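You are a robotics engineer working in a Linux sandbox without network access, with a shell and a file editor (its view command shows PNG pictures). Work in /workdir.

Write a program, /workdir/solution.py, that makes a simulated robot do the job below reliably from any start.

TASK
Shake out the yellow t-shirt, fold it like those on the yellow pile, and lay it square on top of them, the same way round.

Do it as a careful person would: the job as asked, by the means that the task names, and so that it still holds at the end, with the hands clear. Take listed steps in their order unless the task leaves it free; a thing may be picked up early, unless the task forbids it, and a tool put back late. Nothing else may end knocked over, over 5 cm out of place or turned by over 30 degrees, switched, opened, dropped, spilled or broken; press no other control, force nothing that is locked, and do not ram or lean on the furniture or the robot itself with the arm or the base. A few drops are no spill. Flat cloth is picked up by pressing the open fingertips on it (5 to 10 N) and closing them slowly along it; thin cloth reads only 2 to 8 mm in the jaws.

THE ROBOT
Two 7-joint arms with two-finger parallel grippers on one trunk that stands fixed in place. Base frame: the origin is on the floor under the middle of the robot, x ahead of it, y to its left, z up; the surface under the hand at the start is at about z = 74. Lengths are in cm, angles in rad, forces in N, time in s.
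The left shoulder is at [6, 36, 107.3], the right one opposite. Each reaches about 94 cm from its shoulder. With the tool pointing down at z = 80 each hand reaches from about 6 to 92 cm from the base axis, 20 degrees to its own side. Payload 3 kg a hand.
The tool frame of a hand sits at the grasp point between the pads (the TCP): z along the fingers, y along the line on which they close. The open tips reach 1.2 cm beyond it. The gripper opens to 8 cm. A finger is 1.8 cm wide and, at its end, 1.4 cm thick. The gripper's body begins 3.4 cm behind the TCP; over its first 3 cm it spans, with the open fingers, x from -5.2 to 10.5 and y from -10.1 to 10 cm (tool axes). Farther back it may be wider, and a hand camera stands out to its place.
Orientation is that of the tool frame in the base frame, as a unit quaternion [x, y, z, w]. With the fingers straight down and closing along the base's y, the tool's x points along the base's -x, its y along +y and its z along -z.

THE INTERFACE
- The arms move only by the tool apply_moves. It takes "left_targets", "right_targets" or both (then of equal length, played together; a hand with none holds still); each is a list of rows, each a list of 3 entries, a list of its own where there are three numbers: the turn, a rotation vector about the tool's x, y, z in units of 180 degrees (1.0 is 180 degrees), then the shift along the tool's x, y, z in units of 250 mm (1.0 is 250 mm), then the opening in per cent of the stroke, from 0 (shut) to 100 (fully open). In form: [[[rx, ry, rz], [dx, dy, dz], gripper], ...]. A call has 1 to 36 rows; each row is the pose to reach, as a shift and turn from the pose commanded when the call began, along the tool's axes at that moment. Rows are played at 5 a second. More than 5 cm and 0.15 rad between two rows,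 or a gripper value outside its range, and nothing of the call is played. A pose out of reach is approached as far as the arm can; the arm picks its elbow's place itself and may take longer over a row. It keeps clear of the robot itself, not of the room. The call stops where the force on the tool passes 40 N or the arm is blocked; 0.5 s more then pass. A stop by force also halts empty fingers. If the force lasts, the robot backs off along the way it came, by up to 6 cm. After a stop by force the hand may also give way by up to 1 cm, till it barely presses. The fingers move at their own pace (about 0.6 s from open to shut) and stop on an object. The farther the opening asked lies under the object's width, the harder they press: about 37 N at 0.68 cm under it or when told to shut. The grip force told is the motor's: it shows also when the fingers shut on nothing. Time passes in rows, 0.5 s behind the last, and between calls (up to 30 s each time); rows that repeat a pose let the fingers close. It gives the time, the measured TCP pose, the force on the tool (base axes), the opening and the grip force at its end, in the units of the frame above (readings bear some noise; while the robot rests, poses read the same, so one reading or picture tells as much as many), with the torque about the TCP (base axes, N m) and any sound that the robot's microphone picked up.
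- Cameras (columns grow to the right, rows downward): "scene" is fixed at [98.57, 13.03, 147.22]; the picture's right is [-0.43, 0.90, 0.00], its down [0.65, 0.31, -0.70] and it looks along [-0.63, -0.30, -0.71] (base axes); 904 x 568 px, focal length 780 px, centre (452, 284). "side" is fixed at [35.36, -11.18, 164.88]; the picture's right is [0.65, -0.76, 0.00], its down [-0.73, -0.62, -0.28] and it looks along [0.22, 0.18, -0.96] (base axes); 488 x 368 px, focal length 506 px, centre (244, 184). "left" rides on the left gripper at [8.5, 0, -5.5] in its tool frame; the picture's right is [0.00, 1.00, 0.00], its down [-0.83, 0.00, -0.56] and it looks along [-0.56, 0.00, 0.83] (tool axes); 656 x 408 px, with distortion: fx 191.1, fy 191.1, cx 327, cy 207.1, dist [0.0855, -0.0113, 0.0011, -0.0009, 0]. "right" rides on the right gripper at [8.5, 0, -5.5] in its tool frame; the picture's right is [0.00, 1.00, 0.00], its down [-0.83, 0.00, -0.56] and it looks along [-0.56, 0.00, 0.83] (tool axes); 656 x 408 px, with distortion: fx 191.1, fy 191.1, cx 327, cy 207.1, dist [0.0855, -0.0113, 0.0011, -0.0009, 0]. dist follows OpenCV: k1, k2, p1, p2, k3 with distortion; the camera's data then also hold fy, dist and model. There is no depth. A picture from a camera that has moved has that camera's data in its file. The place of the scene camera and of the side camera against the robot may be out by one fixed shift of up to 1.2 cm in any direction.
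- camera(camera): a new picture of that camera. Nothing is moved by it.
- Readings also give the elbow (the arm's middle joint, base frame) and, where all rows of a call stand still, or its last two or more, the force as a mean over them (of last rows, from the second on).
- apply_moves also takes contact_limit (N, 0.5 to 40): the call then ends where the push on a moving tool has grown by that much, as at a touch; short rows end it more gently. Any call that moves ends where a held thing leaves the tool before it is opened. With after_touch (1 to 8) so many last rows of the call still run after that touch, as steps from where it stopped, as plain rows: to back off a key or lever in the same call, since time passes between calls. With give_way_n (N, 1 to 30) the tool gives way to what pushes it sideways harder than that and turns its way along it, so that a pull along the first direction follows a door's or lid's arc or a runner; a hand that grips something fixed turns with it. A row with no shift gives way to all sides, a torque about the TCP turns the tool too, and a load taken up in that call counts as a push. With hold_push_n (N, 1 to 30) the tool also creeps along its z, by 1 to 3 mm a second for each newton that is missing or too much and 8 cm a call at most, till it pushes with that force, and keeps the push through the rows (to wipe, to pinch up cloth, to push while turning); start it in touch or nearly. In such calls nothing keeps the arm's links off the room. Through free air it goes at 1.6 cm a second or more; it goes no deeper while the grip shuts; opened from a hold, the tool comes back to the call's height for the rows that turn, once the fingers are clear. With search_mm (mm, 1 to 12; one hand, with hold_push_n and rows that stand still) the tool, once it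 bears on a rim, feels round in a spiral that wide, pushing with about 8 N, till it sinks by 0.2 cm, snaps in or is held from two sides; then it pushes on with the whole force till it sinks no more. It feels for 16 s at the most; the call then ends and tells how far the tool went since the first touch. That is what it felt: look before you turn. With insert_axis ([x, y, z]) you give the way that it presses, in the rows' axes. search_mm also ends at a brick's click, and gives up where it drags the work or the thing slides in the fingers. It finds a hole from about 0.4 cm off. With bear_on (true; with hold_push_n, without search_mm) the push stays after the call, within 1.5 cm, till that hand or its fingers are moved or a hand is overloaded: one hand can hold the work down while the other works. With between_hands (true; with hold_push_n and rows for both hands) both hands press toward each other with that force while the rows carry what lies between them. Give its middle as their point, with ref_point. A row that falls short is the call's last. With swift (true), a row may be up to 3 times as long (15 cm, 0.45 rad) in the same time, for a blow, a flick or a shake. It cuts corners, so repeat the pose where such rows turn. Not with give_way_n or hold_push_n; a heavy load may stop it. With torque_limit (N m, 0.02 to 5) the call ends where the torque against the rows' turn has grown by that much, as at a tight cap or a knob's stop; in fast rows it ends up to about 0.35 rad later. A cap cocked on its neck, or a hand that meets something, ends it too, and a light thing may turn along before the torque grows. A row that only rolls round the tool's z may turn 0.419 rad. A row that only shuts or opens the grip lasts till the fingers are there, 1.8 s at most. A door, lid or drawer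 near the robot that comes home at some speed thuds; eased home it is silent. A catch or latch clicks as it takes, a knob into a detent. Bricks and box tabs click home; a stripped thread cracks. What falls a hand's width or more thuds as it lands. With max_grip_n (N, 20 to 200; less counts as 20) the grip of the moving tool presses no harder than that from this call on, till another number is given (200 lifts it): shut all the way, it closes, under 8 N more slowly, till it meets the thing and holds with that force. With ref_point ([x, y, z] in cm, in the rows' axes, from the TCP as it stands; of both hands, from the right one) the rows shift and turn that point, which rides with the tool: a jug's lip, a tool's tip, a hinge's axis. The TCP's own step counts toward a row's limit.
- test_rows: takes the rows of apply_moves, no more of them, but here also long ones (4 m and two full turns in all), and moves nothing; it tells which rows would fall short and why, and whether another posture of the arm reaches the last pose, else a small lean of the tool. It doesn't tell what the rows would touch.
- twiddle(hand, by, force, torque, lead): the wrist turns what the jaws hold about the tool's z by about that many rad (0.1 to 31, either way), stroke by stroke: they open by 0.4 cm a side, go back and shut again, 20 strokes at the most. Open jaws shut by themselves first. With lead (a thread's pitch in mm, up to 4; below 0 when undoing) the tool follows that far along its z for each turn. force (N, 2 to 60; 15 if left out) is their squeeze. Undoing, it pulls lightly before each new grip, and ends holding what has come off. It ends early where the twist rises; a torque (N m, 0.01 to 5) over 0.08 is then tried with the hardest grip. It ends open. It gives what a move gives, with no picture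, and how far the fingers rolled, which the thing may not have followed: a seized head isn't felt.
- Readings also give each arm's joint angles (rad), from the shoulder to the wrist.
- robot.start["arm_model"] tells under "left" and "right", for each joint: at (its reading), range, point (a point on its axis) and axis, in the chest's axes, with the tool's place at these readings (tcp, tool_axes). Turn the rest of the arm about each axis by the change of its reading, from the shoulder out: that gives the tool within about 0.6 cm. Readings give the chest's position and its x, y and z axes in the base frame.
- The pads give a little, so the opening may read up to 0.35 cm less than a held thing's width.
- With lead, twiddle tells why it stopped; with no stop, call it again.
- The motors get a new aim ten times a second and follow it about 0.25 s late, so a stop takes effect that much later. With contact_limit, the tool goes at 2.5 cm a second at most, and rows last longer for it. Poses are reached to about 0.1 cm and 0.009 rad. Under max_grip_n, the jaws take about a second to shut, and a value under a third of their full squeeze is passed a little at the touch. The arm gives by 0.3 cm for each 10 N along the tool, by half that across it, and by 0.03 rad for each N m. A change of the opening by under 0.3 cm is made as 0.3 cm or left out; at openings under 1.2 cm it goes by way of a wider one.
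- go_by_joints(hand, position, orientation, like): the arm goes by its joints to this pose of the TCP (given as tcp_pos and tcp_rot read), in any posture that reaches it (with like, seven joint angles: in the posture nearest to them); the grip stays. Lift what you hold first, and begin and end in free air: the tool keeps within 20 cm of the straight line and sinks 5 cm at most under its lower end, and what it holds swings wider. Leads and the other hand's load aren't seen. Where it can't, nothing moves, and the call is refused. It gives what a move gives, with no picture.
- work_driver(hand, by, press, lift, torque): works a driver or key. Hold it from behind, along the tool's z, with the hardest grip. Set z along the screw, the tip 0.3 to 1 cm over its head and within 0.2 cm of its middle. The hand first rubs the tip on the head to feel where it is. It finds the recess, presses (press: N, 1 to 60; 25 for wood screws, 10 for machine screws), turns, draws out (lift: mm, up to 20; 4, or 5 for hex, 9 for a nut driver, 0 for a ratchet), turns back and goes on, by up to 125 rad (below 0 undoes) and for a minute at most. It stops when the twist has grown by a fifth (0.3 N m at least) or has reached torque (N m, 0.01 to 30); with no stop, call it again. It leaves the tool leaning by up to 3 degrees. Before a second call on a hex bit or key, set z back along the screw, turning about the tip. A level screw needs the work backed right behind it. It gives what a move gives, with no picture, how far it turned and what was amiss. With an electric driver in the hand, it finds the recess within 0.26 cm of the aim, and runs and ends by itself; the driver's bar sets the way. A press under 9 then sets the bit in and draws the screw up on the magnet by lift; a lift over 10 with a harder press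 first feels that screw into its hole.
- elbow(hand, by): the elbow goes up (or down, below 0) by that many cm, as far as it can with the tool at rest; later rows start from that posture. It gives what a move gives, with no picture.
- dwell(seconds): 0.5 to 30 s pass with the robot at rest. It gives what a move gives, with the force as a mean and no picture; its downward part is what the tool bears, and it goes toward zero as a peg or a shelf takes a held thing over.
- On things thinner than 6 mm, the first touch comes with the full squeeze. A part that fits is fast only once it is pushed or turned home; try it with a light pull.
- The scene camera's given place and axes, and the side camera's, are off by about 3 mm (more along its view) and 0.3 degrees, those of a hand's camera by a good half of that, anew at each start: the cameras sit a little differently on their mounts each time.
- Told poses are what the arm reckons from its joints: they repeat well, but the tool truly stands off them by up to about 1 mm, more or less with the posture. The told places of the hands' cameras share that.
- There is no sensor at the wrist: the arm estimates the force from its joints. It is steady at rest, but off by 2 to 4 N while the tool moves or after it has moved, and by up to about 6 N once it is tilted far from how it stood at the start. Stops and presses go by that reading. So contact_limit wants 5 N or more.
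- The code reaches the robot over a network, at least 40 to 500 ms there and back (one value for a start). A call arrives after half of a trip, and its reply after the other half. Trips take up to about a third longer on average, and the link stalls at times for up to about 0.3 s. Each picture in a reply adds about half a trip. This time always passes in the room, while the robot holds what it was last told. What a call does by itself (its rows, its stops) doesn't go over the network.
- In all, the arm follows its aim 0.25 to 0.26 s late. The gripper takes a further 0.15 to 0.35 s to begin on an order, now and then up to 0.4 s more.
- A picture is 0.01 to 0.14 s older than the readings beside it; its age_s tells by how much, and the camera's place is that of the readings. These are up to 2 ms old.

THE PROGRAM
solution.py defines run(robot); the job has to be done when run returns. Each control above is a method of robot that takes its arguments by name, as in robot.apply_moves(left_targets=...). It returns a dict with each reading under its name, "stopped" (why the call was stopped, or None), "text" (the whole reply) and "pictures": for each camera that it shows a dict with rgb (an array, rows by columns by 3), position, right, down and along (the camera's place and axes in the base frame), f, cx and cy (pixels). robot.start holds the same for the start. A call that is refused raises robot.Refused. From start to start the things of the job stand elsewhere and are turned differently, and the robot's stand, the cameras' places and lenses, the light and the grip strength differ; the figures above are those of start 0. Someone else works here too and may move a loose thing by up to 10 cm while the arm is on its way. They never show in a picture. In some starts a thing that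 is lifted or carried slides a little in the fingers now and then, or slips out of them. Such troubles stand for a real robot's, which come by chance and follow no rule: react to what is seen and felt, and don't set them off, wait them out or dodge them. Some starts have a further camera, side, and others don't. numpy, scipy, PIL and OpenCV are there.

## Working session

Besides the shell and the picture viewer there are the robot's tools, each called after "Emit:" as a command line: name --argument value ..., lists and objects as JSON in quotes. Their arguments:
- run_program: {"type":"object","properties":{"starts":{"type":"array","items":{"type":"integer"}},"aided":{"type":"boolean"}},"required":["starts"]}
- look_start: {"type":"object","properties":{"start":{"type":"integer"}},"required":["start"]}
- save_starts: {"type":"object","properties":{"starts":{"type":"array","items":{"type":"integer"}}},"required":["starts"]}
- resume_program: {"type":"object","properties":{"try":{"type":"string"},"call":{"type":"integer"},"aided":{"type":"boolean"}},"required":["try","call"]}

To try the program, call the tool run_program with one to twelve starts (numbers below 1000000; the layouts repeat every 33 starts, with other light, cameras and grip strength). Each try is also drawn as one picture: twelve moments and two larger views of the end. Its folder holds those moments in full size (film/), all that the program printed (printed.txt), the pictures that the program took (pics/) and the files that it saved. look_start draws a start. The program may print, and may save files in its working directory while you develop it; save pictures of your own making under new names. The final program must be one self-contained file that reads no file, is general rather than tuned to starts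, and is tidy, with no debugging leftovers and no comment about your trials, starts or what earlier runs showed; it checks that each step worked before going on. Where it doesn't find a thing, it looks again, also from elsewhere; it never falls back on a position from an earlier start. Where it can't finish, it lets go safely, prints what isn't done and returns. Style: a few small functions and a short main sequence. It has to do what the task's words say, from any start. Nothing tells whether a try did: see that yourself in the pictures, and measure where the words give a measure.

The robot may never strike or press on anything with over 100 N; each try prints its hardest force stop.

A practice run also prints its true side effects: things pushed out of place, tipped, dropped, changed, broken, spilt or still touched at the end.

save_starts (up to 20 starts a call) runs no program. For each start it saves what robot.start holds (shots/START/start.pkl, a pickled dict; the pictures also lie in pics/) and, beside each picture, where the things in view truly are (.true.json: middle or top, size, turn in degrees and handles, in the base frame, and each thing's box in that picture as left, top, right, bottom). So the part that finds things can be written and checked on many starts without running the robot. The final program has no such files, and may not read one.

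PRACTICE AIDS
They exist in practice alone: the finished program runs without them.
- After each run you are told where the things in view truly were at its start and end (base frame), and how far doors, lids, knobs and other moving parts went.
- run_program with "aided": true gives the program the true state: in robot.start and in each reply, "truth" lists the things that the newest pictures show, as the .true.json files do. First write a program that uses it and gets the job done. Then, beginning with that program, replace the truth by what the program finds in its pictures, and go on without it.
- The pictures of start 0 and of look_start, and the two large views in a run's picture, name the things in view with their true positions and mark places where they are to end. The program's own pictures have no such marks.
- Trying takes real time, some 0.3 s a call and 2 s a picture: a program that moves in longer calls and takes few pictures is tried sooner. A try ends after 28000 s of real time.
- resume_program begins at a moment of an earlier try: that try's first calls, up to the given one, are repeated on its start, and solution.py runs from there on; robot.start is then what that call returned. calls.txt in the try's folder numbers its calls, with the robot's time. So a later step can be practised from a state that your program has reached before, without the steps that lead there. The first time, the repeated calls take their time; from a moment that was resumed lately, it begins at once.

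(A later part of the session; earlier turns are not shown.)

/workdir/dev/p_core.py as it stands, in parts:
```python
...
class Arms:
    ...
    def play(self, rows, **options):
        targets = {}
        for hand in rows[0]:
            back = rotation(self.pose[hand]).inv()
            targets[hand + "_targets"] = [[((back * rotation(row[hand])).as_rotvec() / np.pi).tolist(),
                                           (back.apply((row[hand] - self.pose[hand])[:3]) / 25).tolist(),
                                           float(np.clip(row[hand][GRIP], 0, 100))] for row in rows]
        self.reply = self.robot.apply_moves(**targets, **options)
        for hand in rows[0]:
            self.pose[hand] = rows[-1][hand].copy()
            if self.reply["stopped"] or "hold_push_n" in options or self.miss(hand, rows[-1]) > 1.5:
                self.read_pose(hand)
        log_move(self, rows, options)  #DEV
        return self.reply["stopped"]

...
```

View /workdir/viz/b.png

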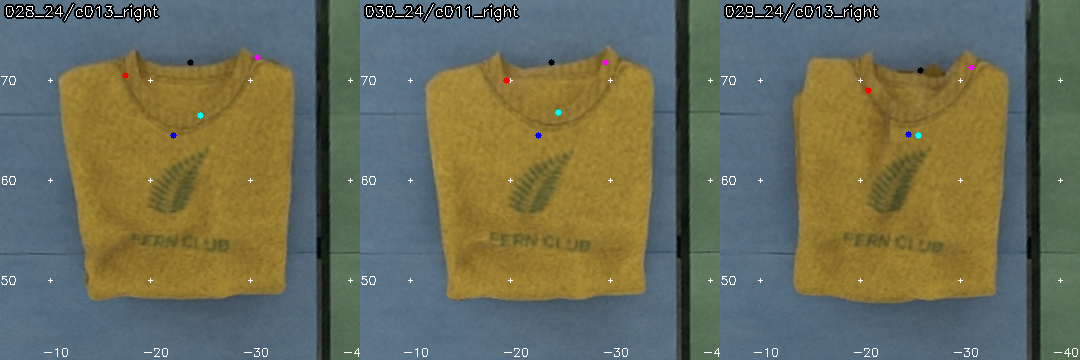

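View /workdir/viz/a.png

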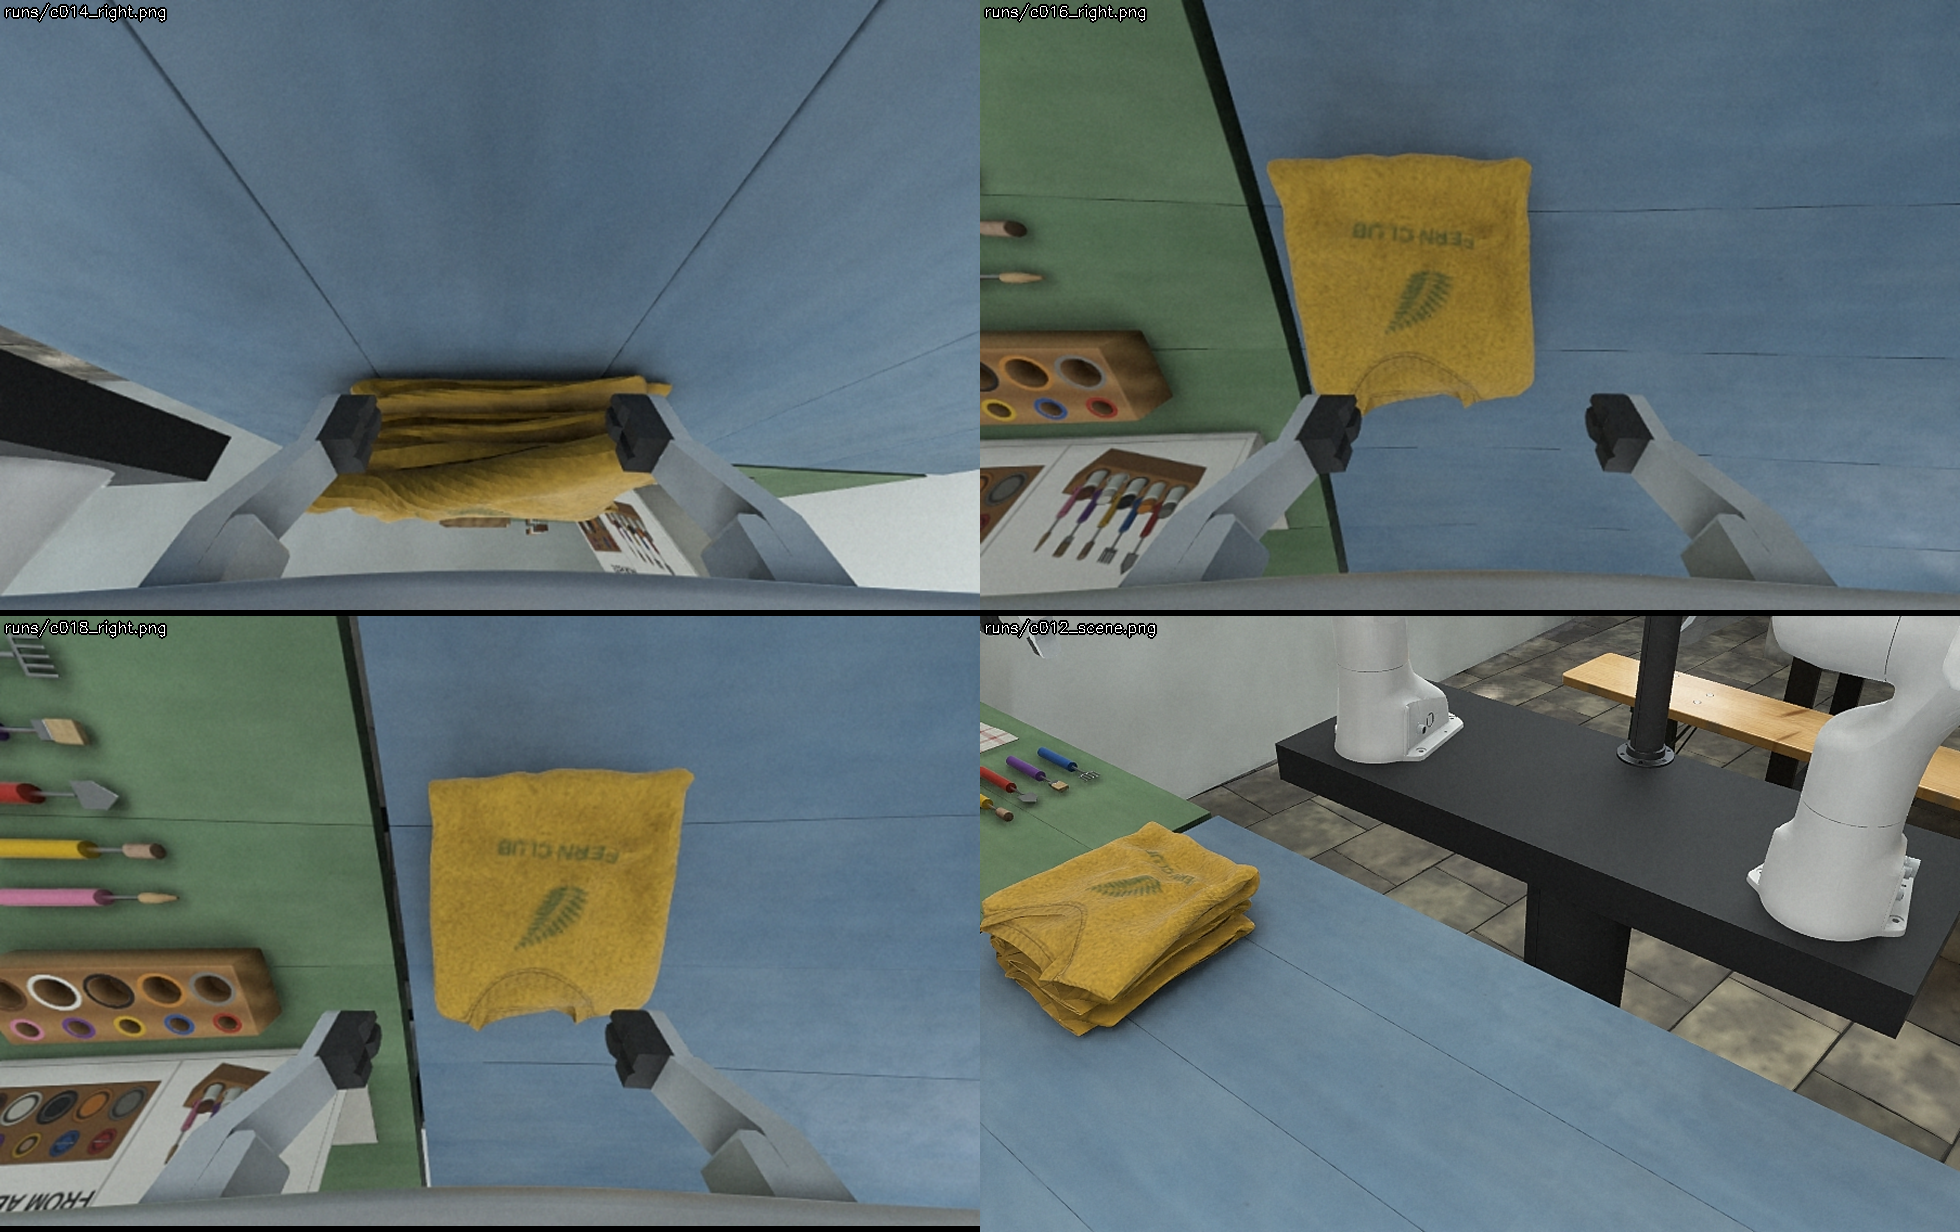

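```bash
cd /workdir; grep -h "hold_push_n" runs/025_*/log.txt | grep -v " r:.* l:\| l:.* r:" | sed 's/w=[0-9]* n=11 //; s/hold_push_n//; s/stopped in //; s/the force on the tool passed its limit at/F/' | cut -c1-170 | sort -t'[' -k3 | awk 'NR%3==0 || /STOP/' | head -60; grep -B3 -A3 "MISS" runs/025_start3/log.txt | cut -c1-250; sed -n '/^\[6[1-6]\]/p' runs/025_start3/log.txt | cut -c1-200; grep -h "^run-up" runs/025_*/log.txt | tr '\n' ' '
```

```text
[57] t=129.1 g25  l:[33.1, -14.0, 75.2] y-1.63 L-0.00,0.00 F[1.6, -1.9, 1.2] o2.5 q[1.0, 0.1, -0.1, -0.5] STOP row 8 (left hand): F 40 N (the readings
[57] t=143.4 g25  l:[33.4, -13.6, 75.2] y-1.98 L-0.00,0.00 F[-1.0, -0.7, 1.6] o1.63 q[1.1, -0.1, 0.1, -1.0] STOP row 9 (left hand): F 40 N (the readings
[84] t=219.8 g21  l:[33.7, -18.3, 75.2] y-2.30 L-0.00,0.00 F[1.0, 2.4, 0.0] o3.8 q[0.7, 0.4, -0.5, -0.9] STOP row 7 (left hand): F 40 N (the readings
[66] t=168.0 g24  r:[34.6, 0.7, 75.4] y0.89 L-0.00,0.01 F[0.0, -0.1, 6.6] o0.37 q[0.3, 0.5, -0.8, 0.6] 
[92] t=239.4 g40  l:[34.9, 4.2, 75.2] y-1.92 L0.00,0.00 F[-0.3, -0.5, 1.7] o1.65 q[0.8, 0.0, -0.0, -1.1] STOP row 9 (left hand): F 40 N (the readings
[40] t=98.8 g40  l:[35.3, 3.7, 75.5] y-2.01 L0.00,-0.01 F[-1.1, -0.5, 6.8] o0.82 q[0.7, 0.1, -0.2, -1.0] 
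[90] t=215.1 g30  l:[35.7, 46.1, 75.4] y-1.37 L-0.11,-0.04 F[0.6, -0.2, 5.8] o0.32 q[-0.3, 0.0, 0.0, -1.7] 
[163] t=445.1 g28  l:[35.8, -9.8, 75.2] y-1.48 L-0.00,0.00 F[-0.5, 0.3, -0.2] o3.5 q[1.0, -0.0, 0.0, -0.5] STOP row 7 (left hand): F 40 N (the readings
[40] t=99.6 g23  l:[36.2, -15.6, 75.4] y-1.83 L0.00,-0.00 F[0.7, -1.2, 7.3] o0.4 q[0.9, 0.1, -0.2, -0.7] 
[56] t=137.3 g33  l:[36.5, 21.4, 75.2] y-1.02 L-0.00,0.00 F[-0.2, 0.5, -0.4] o2.52 q[0.4, -0.0, -0.3, -0.3] STOP row 9 (left hand): F 40 N (the readings
[126] t=327.6 g28  l:[36.7, 50.4, 75.2] y1.33 L-0.00,0.00 F[-0.1, -1.2, 0.2] o1.65 q[-0.4, 0.0, 0.4, 0.6] STOP row 9 (left hand): F 40 N (the readings
[31] t=74.7 g18  r:[37.7, 6.7, 75.4] y1.24 L0.00,0.00 F[2.0, -1.4, 6.5] o0.33 q[0.6, 0.3, -0.4, 0.0] 
[146] t=396.9 g29  l:[38.7, -7.2, 75.6] y-2.14 L-0.00,-0.01 F[-0.6, 1.2, 7.1] o0.81 q[0.8, 0.1, -0.2, -1.1] 
[48] t=119.3 g21  r:[39.5, 27.3, 75.2] y1.11 L-0.01,0.00 F[-0.6, 0.3, 1.0] o3.83 q[0.9, 0.3, -0.3, 0.1] STOP row 7 (right hand): F 40 N (the reading
[149] t=333.1 g17  r:[39.6, -2.6, 75.5] y1.25 L-0.00,-0.00 F[0.5, -1.2, 7.3] o0.38 q[0.3, 0.3, -0.6, -0.0] 
[146] t=336.7 g53  l:[41.8, 30.5, 75.7] y1.43 L0.00,0.00 F[0.1, -1.0, 5.6] o0.35 q[0.0, 0.0, -0.3, 1.8] 
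[112] t=231.5 g19  r:[43.4, -6.2, 75.4] y1.73 L-0.00,0.00 F[2.0, -0.1, 7.0] o0.32 q[0.4, 0.2, -0.4, -0.8] 
[95] t=183.6 g23  r:[44.5, -10.4, 75.4] y1.05 L0.00,-0.00 F[-0.4, -1.1, 8.1] o0.29 q[0.4, 0.1, -0.2, -0.3] 
[65] t=158.3 g24  r:[44.9, 18.7, 75.5] y1.73 L-0.00,0.00 F[2.4, 1.2, 5.9] o0.32 q[0.5, 0.5, -0.6, -0.4] 
[93] t=250.1 g20  r:[45.6, -7.3, 75.5] y1.53 L-0.00,-0.00 F[-1.0, -1.6, 6.8] o0.88 q[0.5, 0.1, -0.2, -0.8] 
[136] t=311.9 g53  l:[45.7, 28.5, 75.5] y-1.46 L0.00,-0.00 F[-0.2, 1.9, 7.1] o0.86 q[0.2, -0.0, 0.1, -1.3] 
[23] t=51.0 g40  l:[46.2, 4.1, 75.5] y-1.81 L0.00,-0.00 F[-0.1, 2.5, 9.8] o0.29 q[0.6, 0.1, -0.2, -1.0] 
[98] t=239.4 g24  r:[46.9, 18.9, 75.5] y1.76 L0.00,0.00 F[1.9, 0.4, 6.4] o0.32 q[0.8, 0.1, -0.1, -0.8] 
[48] t=113.9 g21  r:[47.1, 21.4, 75.4] y1.67 L0.00,-0.00 F[2.5, 0.6, 6.4] o0.28 q[0.6, 0.4, -0.5, -0.5] 
[23] t=44.1 g39  l:[47.4, 3.5, 75.5] y-1.92 L-0.00,-0.00 F[-0.6, -0.6, 5.4] o0.35 q[0.6, 0.1, -0.1, -1.2] 
[13] t=22.8 g16  l:[48.6, -0.0, 75.5] y-0.58 L0.00,-0.00 F[-0.5, -0.5, 7.1] o0.88 q[0.5, 0.1, -0.2, 0.3] 
[13] t=15.3 g15  l:[48.7, 4.3, 75.6] y-0.70 L0.00,-0.00 F[0.3, -1.7, 6.5] o0.53 q[0.5, 0.1, -0.2, 0.1] 
[119] t=315.7 g20  l:[48.8, 19.3, 76.2] y-0.66 L0.00,-0.00 F[-1.5, 1.1, 6.3] o0.84 q[0.3, 0.1, -0.1, -0.2] 
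[31] t=58.7 g18  r:[49.3, -0.2, 75.4] y1.36 L0.01,0.00 F[-0.2, 1.9, 7.1] o0.31 q[0.5, 0.2, -0.3, -0.5] 
[13] t=23.7 g20  l:[50.2, 20.4, 75.5] y-0.74 L0.01,0.00 F[-0.5, 0.7, 7.1] o0.74 q[0.2, 0.1, -0.2, -0.3] 
[98] t=265.1 g52  r:[50.8, -28.5, 80.1] y-0.00 L-0.00,-0.00 F[0.1, 0.8, 3.4] o0.69 q[-1.8, 2.1, 1.1, -0.6] STOP row 10 (right hand): the held thing left the tool; the com
[99] t=233.4 g19  r:[51.7, -1.3, 75.5] y1.49 L0.00,0.00 F[0.9, 0.3, 5.5] o0.36 q[0.4, 0.2, -0.3, -0.6] 
[13] t=19.5 g19  l:[52.6, 35.6, 75.5] y-0.61 L0.01,0.00 F[0.5, -1.0, 7.4] o0.72 q[-0.2, 0.1, -0.3, -0.4] 
[126] t=280.3 g60  l:[53.3, 42.2, 76.0] y-1.38 L-0.00,0.00 F[0.7, -1.9, 5.9] o0.31 q[-0.0, -0.1, 0.1, -1.6] 
[100] t=273.1 g22  r:[54.7, -5.7, 75.5] y2.28 L-0.00,-0.00 F[0.3, -0.4, 5.9] o0.82 q[0.2, 0.3, -0.5, -1.4] 
[13] t=24.0 g14  l:[56.8, 6.4, 75.6] y-0.65 L0.00,-0.00 F[-0.9, -1.7, 6.5] o0.68 q[0.4, 0.2, -0.2, 0.0] 
[23] t=54.9 g49  l:[58.1, 14.3, 75.4] y-1.79 L0.00,0.00 F[0.7, -0.8, 6.9] o0.24 q[0.2, 0.1, -0.2, -1.2] 
[108] t=289.0 g20  r:[59.9, 22.8, 75.6] y2.80 L0.28,-0.10 F[0.5, -2.0, 7.6] o0.66 q[0.6, 0.6, -1.0, -1.5] 
[13] t=19.4 g15  l:[60.6, 6.2, 75.5] y-0.64 L0.00,0.00 F[-0.4, 0.0, 7.1] o0.67 q[0.3, 0.2, -0.2, -0.0] 
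[106] t=276.5 g24  r:[60.9, 2.7, 75.5] y2.34 L-0.00,-0.01 F[-1.6, -0.3, 8.0] o0.33 q[-0.1, 0.8, -1.0, -1.2] 
[38] t=98.4 g24  r:[61.4, -3.9, 75.5] y2.38 L0.00,0.00 F[-0.6, -0.6, 6.0] o0.8 q[0.4, 0.2, -0.2, -1.7] 
[38] t=98.3 g23  r:[62.4, 9.2, 75.5] y2.43 L0.00,0.00 F[-1.2, 2.6, 6.3] o0.32 q[0.2, 0.6, -0.7, -1.4] 
[38] t=85.9 g24  r:[62.7, 13.1, 75.5] y2.37 L0.00,0.00 F[1.3, -1.7, 6.9] o0.31 q[0.4, 0.5, -0.6, -1.4] 
[142] t=368.4 g17  r:[63.0, 25.1, 75.7] y3.20 L0.60,0.04 F[0.6, -1.1, 8.5] o0.3 q[0.8, 0.0, -0.8, -1.8] 
[13] t=20.3 g24  l:[72.2, 23.1, 75.5] y-0.97 L0.00,-0.00 F[0.8, -0.8, 6.4] o0.52 q[0.0, 0.2, -0.2, -0.7] 
fit [49.1, 21.3] -140.2 {'coll': (1.0, 1.0), 'shou': (1.0, 0.6), 'slee': (1.0, 0.0), 'cuff': (0.8, 0.0), 'armp': (0.0, 0.0), 'side': (0.0, 0.0), 'hem': (0.0, 0.0)} [-12.2, 5.6]
[171] t=395.7 w=3508 n=3 g25 l:[37.1, 27.2, 84.7] y-0.04 L-0.07,0.02 F[-1.6, 1.5, 1.5] o3.62 q[1.5, -1.5, -0.9, 0.8] 
[172] t=397.7 w=3510 n=5 g31 swift r:[42.0, -48.0, 111.8] y0.00 L0.00,0.00 F[1.3, 0.3, -0.5] o8.0 q[-0.9, 0.5, 0.3, -0.6] 
[173] t=401.3 w=3513 n=5 g18 swift l:[37.6, -11.0, 84.0] y-1.77 L-0.01,-0.00 F[-2.1, 2.4, 1.1] o4.48 q[2.9, -1.6, -1.7, -0.0] MISS 5.7 
cp_pos: [42.01, -48.01, 111.74]
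right_tcp_rot: [-0.002, 1.0, -0.003, -0.003]
right_contact_force: [2.2, -0.9, -1.3]
[61] look right own [[57.0, 26.8, 74.2], [50.5, 26.3, 74.1], [60.6, -9.7, 74.1], [47.2, -11.8, 75.0]] neck [54.4, -21.2, 74.2] open 0.5 top 76.2{} PILE[([61.0, -48.3], -89.0), ([61.9, -47.8], -91.0)]
[62] t=124.1 w=1425 n=4 g59 swift r:[61.1, -63.0, 89.8] y-1.54 L-0.01,0.35 F[-1.6, 0.2, 0.4] o8.0 q[-0.8, 0.3, 0.2, 0.9] 
[63] t=126.7 w=1428 n=6 g69 r:[61.0, -61.2, 75.7] y-1.54 L-0.01,0.35 F[-0.4, 0.9, 0.5] o8.0 q[-0.7, 0.2, 0.2, 0.9] 
[64] t=128.7 w=1431 n=7 g70 r:[60.9, -57.7, 75.8] y-1.54 L-0.01,0.35 F[-0.9, -1.6, 0.2] o8.0 q[-0.7, 0.3, 0.2, 0.9] 
[65] t=130.8 w=1434 n=7 g68 r:[60.8, -53.8, 75.7] y-1.54 L-0.01,0.35 F[-0.4, -0.7, 0.9] o8.0 q[-0.7, 0.3, 0.2, 1.0] 
[66] t=132.4 w=1437 n=7 g66 r:[60.8, -49.3, 76.4] y-1.54 L-0.01,0.34 F[0.6, -1.3, -0.2] o8.0 q[-0.6, 0.3, 0.2, 1.0] STOP stopped in row 5 (right hand): the force on the tool passed its limit at 40 N (
run-up -4.0 run-up -4.0 run-up -4.0 run-up -4.0 run-up -4.0 run-up -4.0 run-up -4.0 run-up -4.0 run-up -2.0 run-up -4.0 run-up -4.0 
```

```bash
cd /workdir && cat dev/mk.sh && cat dev/p_core.py
```

```text
cd /workdir; cat dev/p_core.py dev/p_fit.py dev/p_log.py dev/p_job.py "$@" > solution.py; python3 -m py_compile solution.py; date
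import contextlib
import itertools

import cv2
import numpy as np
from scipy import ndimage, optimize
from scipy.spatial.transform import Rotation as Rot

# Lengths are in cm and angles in rad, in the base frame.
HANDS = ("left", "right")
SIDE = {"left": 1.0, "right": -1.0}
OTHER = {"left": "right", "right": "left"}
SHOULDER = {hand: np.array([6.0, 36.0 * SIDE[hand], 107.3]) for hand in HANDS}
UPPER_ARM, FOREARM, WRIST_OFFSET, TOOL_LENGTH = 32.7, 39.3, 8.8, 20.7
WRIST_RANGE = (25.0, 70.5)          # usable distances of the wrist from the shoulder
REACH = 92.5                        # of the TCP from the shoulder, with the hand stretched out
TIP = 1.2                           # the fingertips end this far beyond the TCP
BODY_CORNERS = np.array([(-5.2, 0, -3.4), (10.5, 0, -3.4)] + [(x, y, -3.4) for x in (-3, 3) for y in (-10, 10)])
LEAST_GAP = -5.0
TABLE = 74.0
FINGERS_DOWN = Rot.from_quat([0, 1, 0, 0])
X, Y, Z, YAW, LEAN, GRIP = 0, 1, 2, 3, slice(4, 6), 6    # a hand's pose is one such vector
SHAKE = (11, 11, -1, -1, 11, 11, -1, 0)
TENSION = 4.0                       # N between the hands that draws the cloth just taut
FOLD_LINE = 9.8                     # the sides fold under this far from the shirt's middle
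ATTEMPTS, PATIENCE = 12, 330        # no new attempt is begun after so many, or after so many seconds


class Setback(Exception):
    """A step did not work; the shirt has to be looked at anew."""


def unit(v):
    v = np.asarray(v, float)
    return v / max(np.linalg.norm(v), 1e-9)


def heading(angle):
    return np.array([np.cos(angle), np.sin(angle)])


def angle_of(v):
    return float(np.arctan2(v[1], v[0]))


def across(v):
    return np.array([-v[1], v[0]])


def wrap(angle):
    return (angle + np.pi) % (2 * np.pi) - np.pi


# ---------------------------------------------------------------- the arms

def rotation(pose):
    """Fingers down, turned by the yaw, then swung toward the horizontal lean vector."""
    lean_x, lean_y = pose[LEAN]
    return Rot.from_rotvec([lean_y, -lean_x, 0]) * Rot.from_euler("z", pose[YAW]) * FINGERS_DOWN


def finger_axis(lean):
    tilt = np.hypot(*lean)
    return np.array([*(np.sinc(tilt / np.pi) * np.asarray(lean)), -np.cos(tilt)])


def wrist_place(hand, pose):
    axis = finger_axis(pose[LEAN])
    flange = pose[:3] - TOOL_LENGTH * axis
    back = SHOULDER[hand] - flange
    return flange + WRIST_OFFSET * unit(back - (back @ axis) * axis)


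def overreach(hand, pose):
    """How far the wrist would be beyond (+) or short of (-) its range."""
    distance = np.linalg.norm(wrist_place(hand, pose) - SHOULDER[hand])
    return distance - np.clip(distance, *WRIST_RANGE)


def arm_balls(hand, pose):
    """Centres and radii of balls that cover the arm, with its elbow up."""
    shoulder, wrist = SHOULDER[hand], wrist_place(hand, pose)
    span = min(np.linalg.norm(wrist - shoulder), UPPER_ARM + FOREARM - 0.1)
    out = unit(wrist - shoulder)
    along = (span ** 2 + UPPER_ARM ** 2 - FOREARM ** 2) / (2 * span)
    elbow = shoulder + along * out + np.sqrt(max(UPPER_ARM ** 2 - along ** 2, 0)) * unit([0, 0, 1] - out[2] * out)
    tool = [(0, 0, -1, 2), (0, -7, -7, 4), (0, 7, -7, 4), (0, 0, -7, 4.5), (8.5, 0, -5.5, 3),
            (0, 0, -13, 6.5), (0, 0, -20, 6), (0, 0, -25, 5)]
    tool = np.array(tool, float)
    centres = np.vstack([pose[:3] + rotation(pose).apply(tool[:, :3]), np.linspace(wrist, elbow, 6)])
    return centres, np.r_[tool[:, 3], np.full(6, 9.0)]


def gaps_between(left, right):
    return np.linalg.norm(left[0][:, None] - right[0][None], axis=2) - left[1][:, None] - right[1][None]


def clearance(poses):
    return gaps_between(*(arm_balls(hand, poses[hand]) for hand in HANDS)).min()


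def headroom(pose):
    """The height of the gripper body's lowest corner over the table."""
    return pose[Z] + rotation(pose).apply(BODY_CORNERS)[:, Z].min() - TABLE


def eased(goals, others):
    """The goals, leant as little as it takes to reach them, clear of the table and of the other arm."""
    def leant(change):
        return {h: goals[h] + np.r_[0, 0, 0, 0, d, 0] for h, d in zip(goals, change.reshape(-1, 2))}

    def strains(change):
        poses = leant(change)
        gaps = gaps_between(*(arm_balls(h, poses.get(h, others[h])) for h in HANDS))
        return np.r_[1.5 * change, np.linalg.norm(np.minimum(gaps - 4, 0)), [2 * overreach(h, p) for h, p in poses.items()],
                     [3 * min(headroom(p) - 1, 0) for p in poses.values()]]

    none = np.zeros(2 * len(goals))
    return leant(optimize.least_squares(strains, none, max_nfev=25, xtol=0.01).x) if strains(none).any() else goals


def yaw_room(hand, xy, yaw):
    """How far the last joint is from its stops."""
    turned = SIDE[hand] * (yaw - angle_of(xy - SHOULDER[hand][:2]))
    return min(turned + 3.6, 2.05 - turned)


def to(xy=None, z=None, yaw=None, lean=None, grip=None):
    """A way point; what is left out stays as it was."""
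    parts = [(xy, 2), (z, 1), (yaw, 1), (lean, 2), (grip, 1)]
    return np.concatenate([np.full(n, np.nan) if v is None else np.reshape(v, n) for v, n in parts]).astype(float)


class Arms:
    """Moves both hands through way points and keeps track of what they were told and hold."""

    def __init__(self, robot):
        self.robot, self.reply = robot, robot.start
        self.pose = {hand: np.r_[np.zeros(6), 100 * self.opening(hand) / 8].clip(0, 100) for hand in HANDS}
        self.holding = set()
        for hand in HANDS:  #DEV
            if self.reply[hand + "_finger_force"] > 10: self.holding.add(hand); self.pose[hand][GRIP] = 0  #DEV
        for hand in HANDS:
            self.pose[hand][YAW] = -0.8 * SIDE[hand] + angle_of(self.place(hand) - SHOULDER[hand])
            self.read_pose(hand)

    def place(self, hand):
        return np.array(self.reply[hand + "_tcp_pos"], float)

    def opening(self, hand):
        return self.reply[hand + "_opening"]

    def read_pose(self, hand):
        pose, turn = self.pose[hand], Rot.from_quat(self.reply[hand + "_tcp_rot"])
        axis = turn.apply([0, 0, 1.0])
        pose[:3], pose[LEAN] = self.place(hand), unit(axis[:2]) * np.arccos(np.clip(-axis[2], -1, 1))
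        pose[YAW] -= (rotation(pose).inv() * turn).as_rotvec()[2]

    def path(self, ways, step, turn, exact=False):
        """Rows for all hands through their way points, each within the step and the turn."""
        rows, now = [], {hand: self.pose[hand] for hand in ways}
        last = dict(now)
        for i in range(max(map(len, ways.values()))):
            goal = {hand: np.where(np.isnan(way[i]), now[hand], way[i]) if i < len(way) else now[hand]
                    for hand, way in ways.items()}
            size = lambda a, b: max(max(np.linalg.norm((a[h] - b[h])[:3]) / step,
                                        (rotation(a[h]).inv() * rotation(b[h])).magnitude() / turn) for h in ways)
            count = int(np.ceil(max(size(now, goal), *[abs((goal[h] - now[h])[YAW]) / turn for h in ways], 1) - 1e-6))
            for k in range(1, count + 1):
                row = {h: now[h] + (goal[h] - now[h]) * k / count for h in ways}
                row = row if exact else eased(row, self.pose)
                parts = int(np.ceil(max(size(last, row) / 1.02, 1)))
                rows += [{h: last[h] + (row[h] - last[h]) * j / parts for h in ways} for j in range(1, parts + 1)]
                last = row
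            now = goal
        return rows

    def play(self, rows, **options):
        targets = {}
        for hand in rows[0]:
            back = rotation(self.pose[hand]).inv()
            targets[hand + "_targets"] = [[((back * rotation(row[hand])).as_rotvec() / np.pi).tolist(),
                                           (back.apply((row[hand] - self.pose[hand])[:3]) / 25).tolist(),
                                           float(np.clip(row[hand][GRIP], 0, 100))] for row in rows]
        self.reply = self.robot.apply_moves(**targets, **options)
        for hand in rows[0]:
            self.pose[hand] = rows[-1][hand].copy()
            if self.reply["stopped"] or "hold_push_n" in options or self.miss(hand, rows[-1]) > 1.5:
                self.read_pose(hand)
        log_move(self, rows, options)  #DEV
        return self.reply["stopped"]

    def least_gap(self, rows):
        return min(clearance({**self.pose, **row}) for row in rows)

    def miss(self, hand, row):
        return np.linalg.norm(self.place(hand) - row[hand][:3])

    def move(self, ways, speed=24.0, exact=False):
        """Plays the way points at that many cm a second, leaning where needed unless exact, and checks that all went well."""
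        options = {"swift": True} if speed > 24 else {}
        rows = self.path(ways, speed / 5, 0.42 if speed > 24 else 0.14, exact)
        gap = self.least_gap(rows)
        if gap < min(LEAST_GAP, clearance(self.pose) - 0.5):
            raise Setback(f"the arms would come too close ({gap:.1f})")
        for first in range(0, len(rows), 36):
            stopped = self.play(rows[first:first + 36], **options)
            if stopped:
                raise Setback(stopped)
        for hand in ways:
            if self.miss(hand, rows[-1]) > 3:
                raise Setback(f"the {hand} hand fell short")
        for hand in self.holding:
            if self.opening(hand) < 0.05:
                raise Setback(f"the {hand} hand holds nothing")

    def straighten(self, hand):
        """Brings the arm back to its first posture, with the hand where it is."""
        with contextlib.suppress(self.robot.Refused):
            self.reply = self.robot.go_by_joints(hand=hand, position=self.reply[hand + "_tcp_pos"],
                                                 orientation=self.reply[hand + "_tcp_rot"],
                                                 like=self.robot.start[hand + "_joint angles"])
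            self.read_pose(hand)
            _N[0] += 1; log("straighten", hand, self.reply["t"], self.reply[hand + "_joint angles"])  #DEV

    def picture(self, camera):
        reply = self.robot.camera(camera=camera)
        log_look(self, camera, reply)  #DEV
        return reply["pictures"][camera]


def grip_options(hand, xy, jaws, z, turn):
    """Costs and poses of the pinches at xy with both tips level, after which the wrist can turn by that much."""
    options = []
    for off in np.radians([0, 20, -20, 40, -40, 65, -65, 90]):
        for yaw in wrap(angle_of(jaws) - np.pi / 2 + off) + np.pi * np.arange(-2, 3):
            if min(yaw_room(hand, xy, yaw), yaw_room(hand, xy, yaw + turn) - 0.3) < 0.15:
                continue
            for tilt in (0, -0.15, 0.15, -0.3, 0.3, -0.45, -0.6):
                lean = tilt * heading(yaw)
                pose = np.r_[np.r_[xy, z] - TIP * finger_axis(lean), yaw, lean, 0]
                if overreach(hand, pose) == 0:
                    options.append((2 * abs(off) + 1.5 * abs(tilt) + 0.05 * abs(yaw), pose))
    return sorted(options, key=lambda option: option[0])


def plan_pinch(arms, spots, jaws, z=TABLE, turn=0.0):
    """The best poses for pinches at these spots, with the jaws closing about along that direction."""
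    jaws = jaws if isinstance(jaws, dict) else dict.fromkeys(spots, jaws)
    options = [grip_options(h, spots[h], jaws[h], z, turn) if h in spots else [(0, arms.pose[h])] for h in HANDS]
    lefts, rights = ([(cost, pose, arm_balls(h, pose)) for cost, pose in some] for h, some in zip(HANDS, options))
    best, poses = np.inf, None
    for left, right in itertools.product(lefts, rights):
        if left[0] + right[0] < best:
            gap = gaps_between(left[2], right[2]).min()
            cost = left[0] + right[0] + 0.3 * max(8 - gap, 0)
            if gap > 2 and cost < best:
                best, poses = cost, {"left": left[1], "right": right[1]}
    if poses is None:
        raise Setback("the cloth is out of reach")
    return {h: poses[h] for h in spots}


def pinch(arms, poses, width=55, height=0.8, push=7):
    """Presses the open fingertips on the cloth and shuts them slowly."""
    above = {h: pose + [0, 0, 9, 0, 0, 0, width] for h, pose in poses.items()}
    way = {h: [pose] for h, pose in above.items()}
    if arms.least_gap(arms.path(way, 10, 0.42)) < 2:
        way = {h: [pose + [0, 15 * SIDE[h], 6, 0, 0, 0, 0], pose] for h, pose in above.items()}
    arms.move(way, speed=50 if not arms.holding & set(poses) else 24)
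    arms.move({h: [pose + [0, 0, height + up, 0, 0, 0, width] for up in (1.5, 0)] for h, pose in poses.items()}, exact=True)
    grips = [width] * 6 + list(np.linspace(width, 0, 6)[1:])
    stopped = arms.play([{h: np.r_[arms.pose[h][:GRIP], g] for h in poses} for g in grips], hold_push_n=push)
    if stopped:
        arms.play([{h: np.r_[arms.pose[h][:GRIP], 0] for h in poses}])
    arms.holding |= set(poses)


def let_go(arms, hands, rise=8, width=45):
    arms.holding -= set(hands)
    arms.move({h: [to(grip=width), to(z=arms.pose[h][Z] + rise)] for h in hands})


# ---------------------------------------------------------------- seeing

CELL = 0.25                         # the table is mapped in cells of this size
MAP_ORIGIN, MAP_SHAPE = np.array([10.0, -80.0]), (460, 720)


def to_cell(xy):
    return np.round((np.asarray(xy) - MAP_ORIGIN) / CELL).astype(int)


def places(mask):
    return np.argwhere(mask) * CELL + MAP_ORIGIN


GRID = places(np.ones(MAP_SHAPE, bool)).reshape(*MAP_SHAPE, 2)


def project(picture, points):
    """Pixel columns and rows of points; far outside the picture for those out of view."""
    rays = points - picture["position"]
    depth = np.maximum(rays @ picture["along"], 1e-3)
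    x, y = rays @ picture["right"] / depth, rays @ picture["down"] / depth
    r2 = x * x + y * y
    k1, k2, p1, p2, k3 = picture.get("dist", np.zeros(5))
    gain = 1 + k1 * r2 + k2 * r2 ** 2 + k3 * r2 ** 3
    x, y = x * gain + 2 * p1 * x * y + p2 * (r2 + 2 * x * x), y * gain + p1 * (r2 + 2 * y * y) + 2 * p2 * x * y
    u, v = picture["f"] * x + picture["cx"], picture.get("fy", picture["f"]) * y + picture["cy"]
    return np.where(r2 < 4, u, -99).astype(np.float32), np.where(r2 < 4, v, -99).astype(np.float32)


def top_view(picture, z=TABLE + 0.3):
    """The picture as a map of the level plane at that height; black where nothing is seen."""
    u, v = project(picture, np.dstack([GRID, np.full(MAP_SHAPE, z)]))
    return cv2.remap(picture["rgb"], u, v, cv2.INTER_LINEAR).astype(np.float32)


def yellow(view):
    red, green, blue = np.moveaxis(view, -1, 0)
    return (red - blue > 0.3 * (red + blue) + 4) & (green > 0.55 * red) & (green < 0.95 * red)


def blobs(mask, least):
    """The connected parts of the mask with at least that area, holes filled, the largest first."""
    labels, count = ndimage.label(ndimage.binary_opening(mask, iterations=1))
    areas = np.bincount(labels.ravel())[1:] * CELL ** 2
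    return [ndimage.binary_fill_holes(labels == i + 1) for i in np.argsort(-areas) if areas[i] >= least]


def tip_toward(points, direction, inset=2.0):
    """A spot just inside the cloth's farthest tip in that direction, and the way the tip points."""
    end = points[np.argmax(points @ direction)]
    near = points[np.linalg.norm(points - end, axis=1) < 4.5]
    axis = unit(end - near.mean(0))
    return end - inset * axis, axis
```

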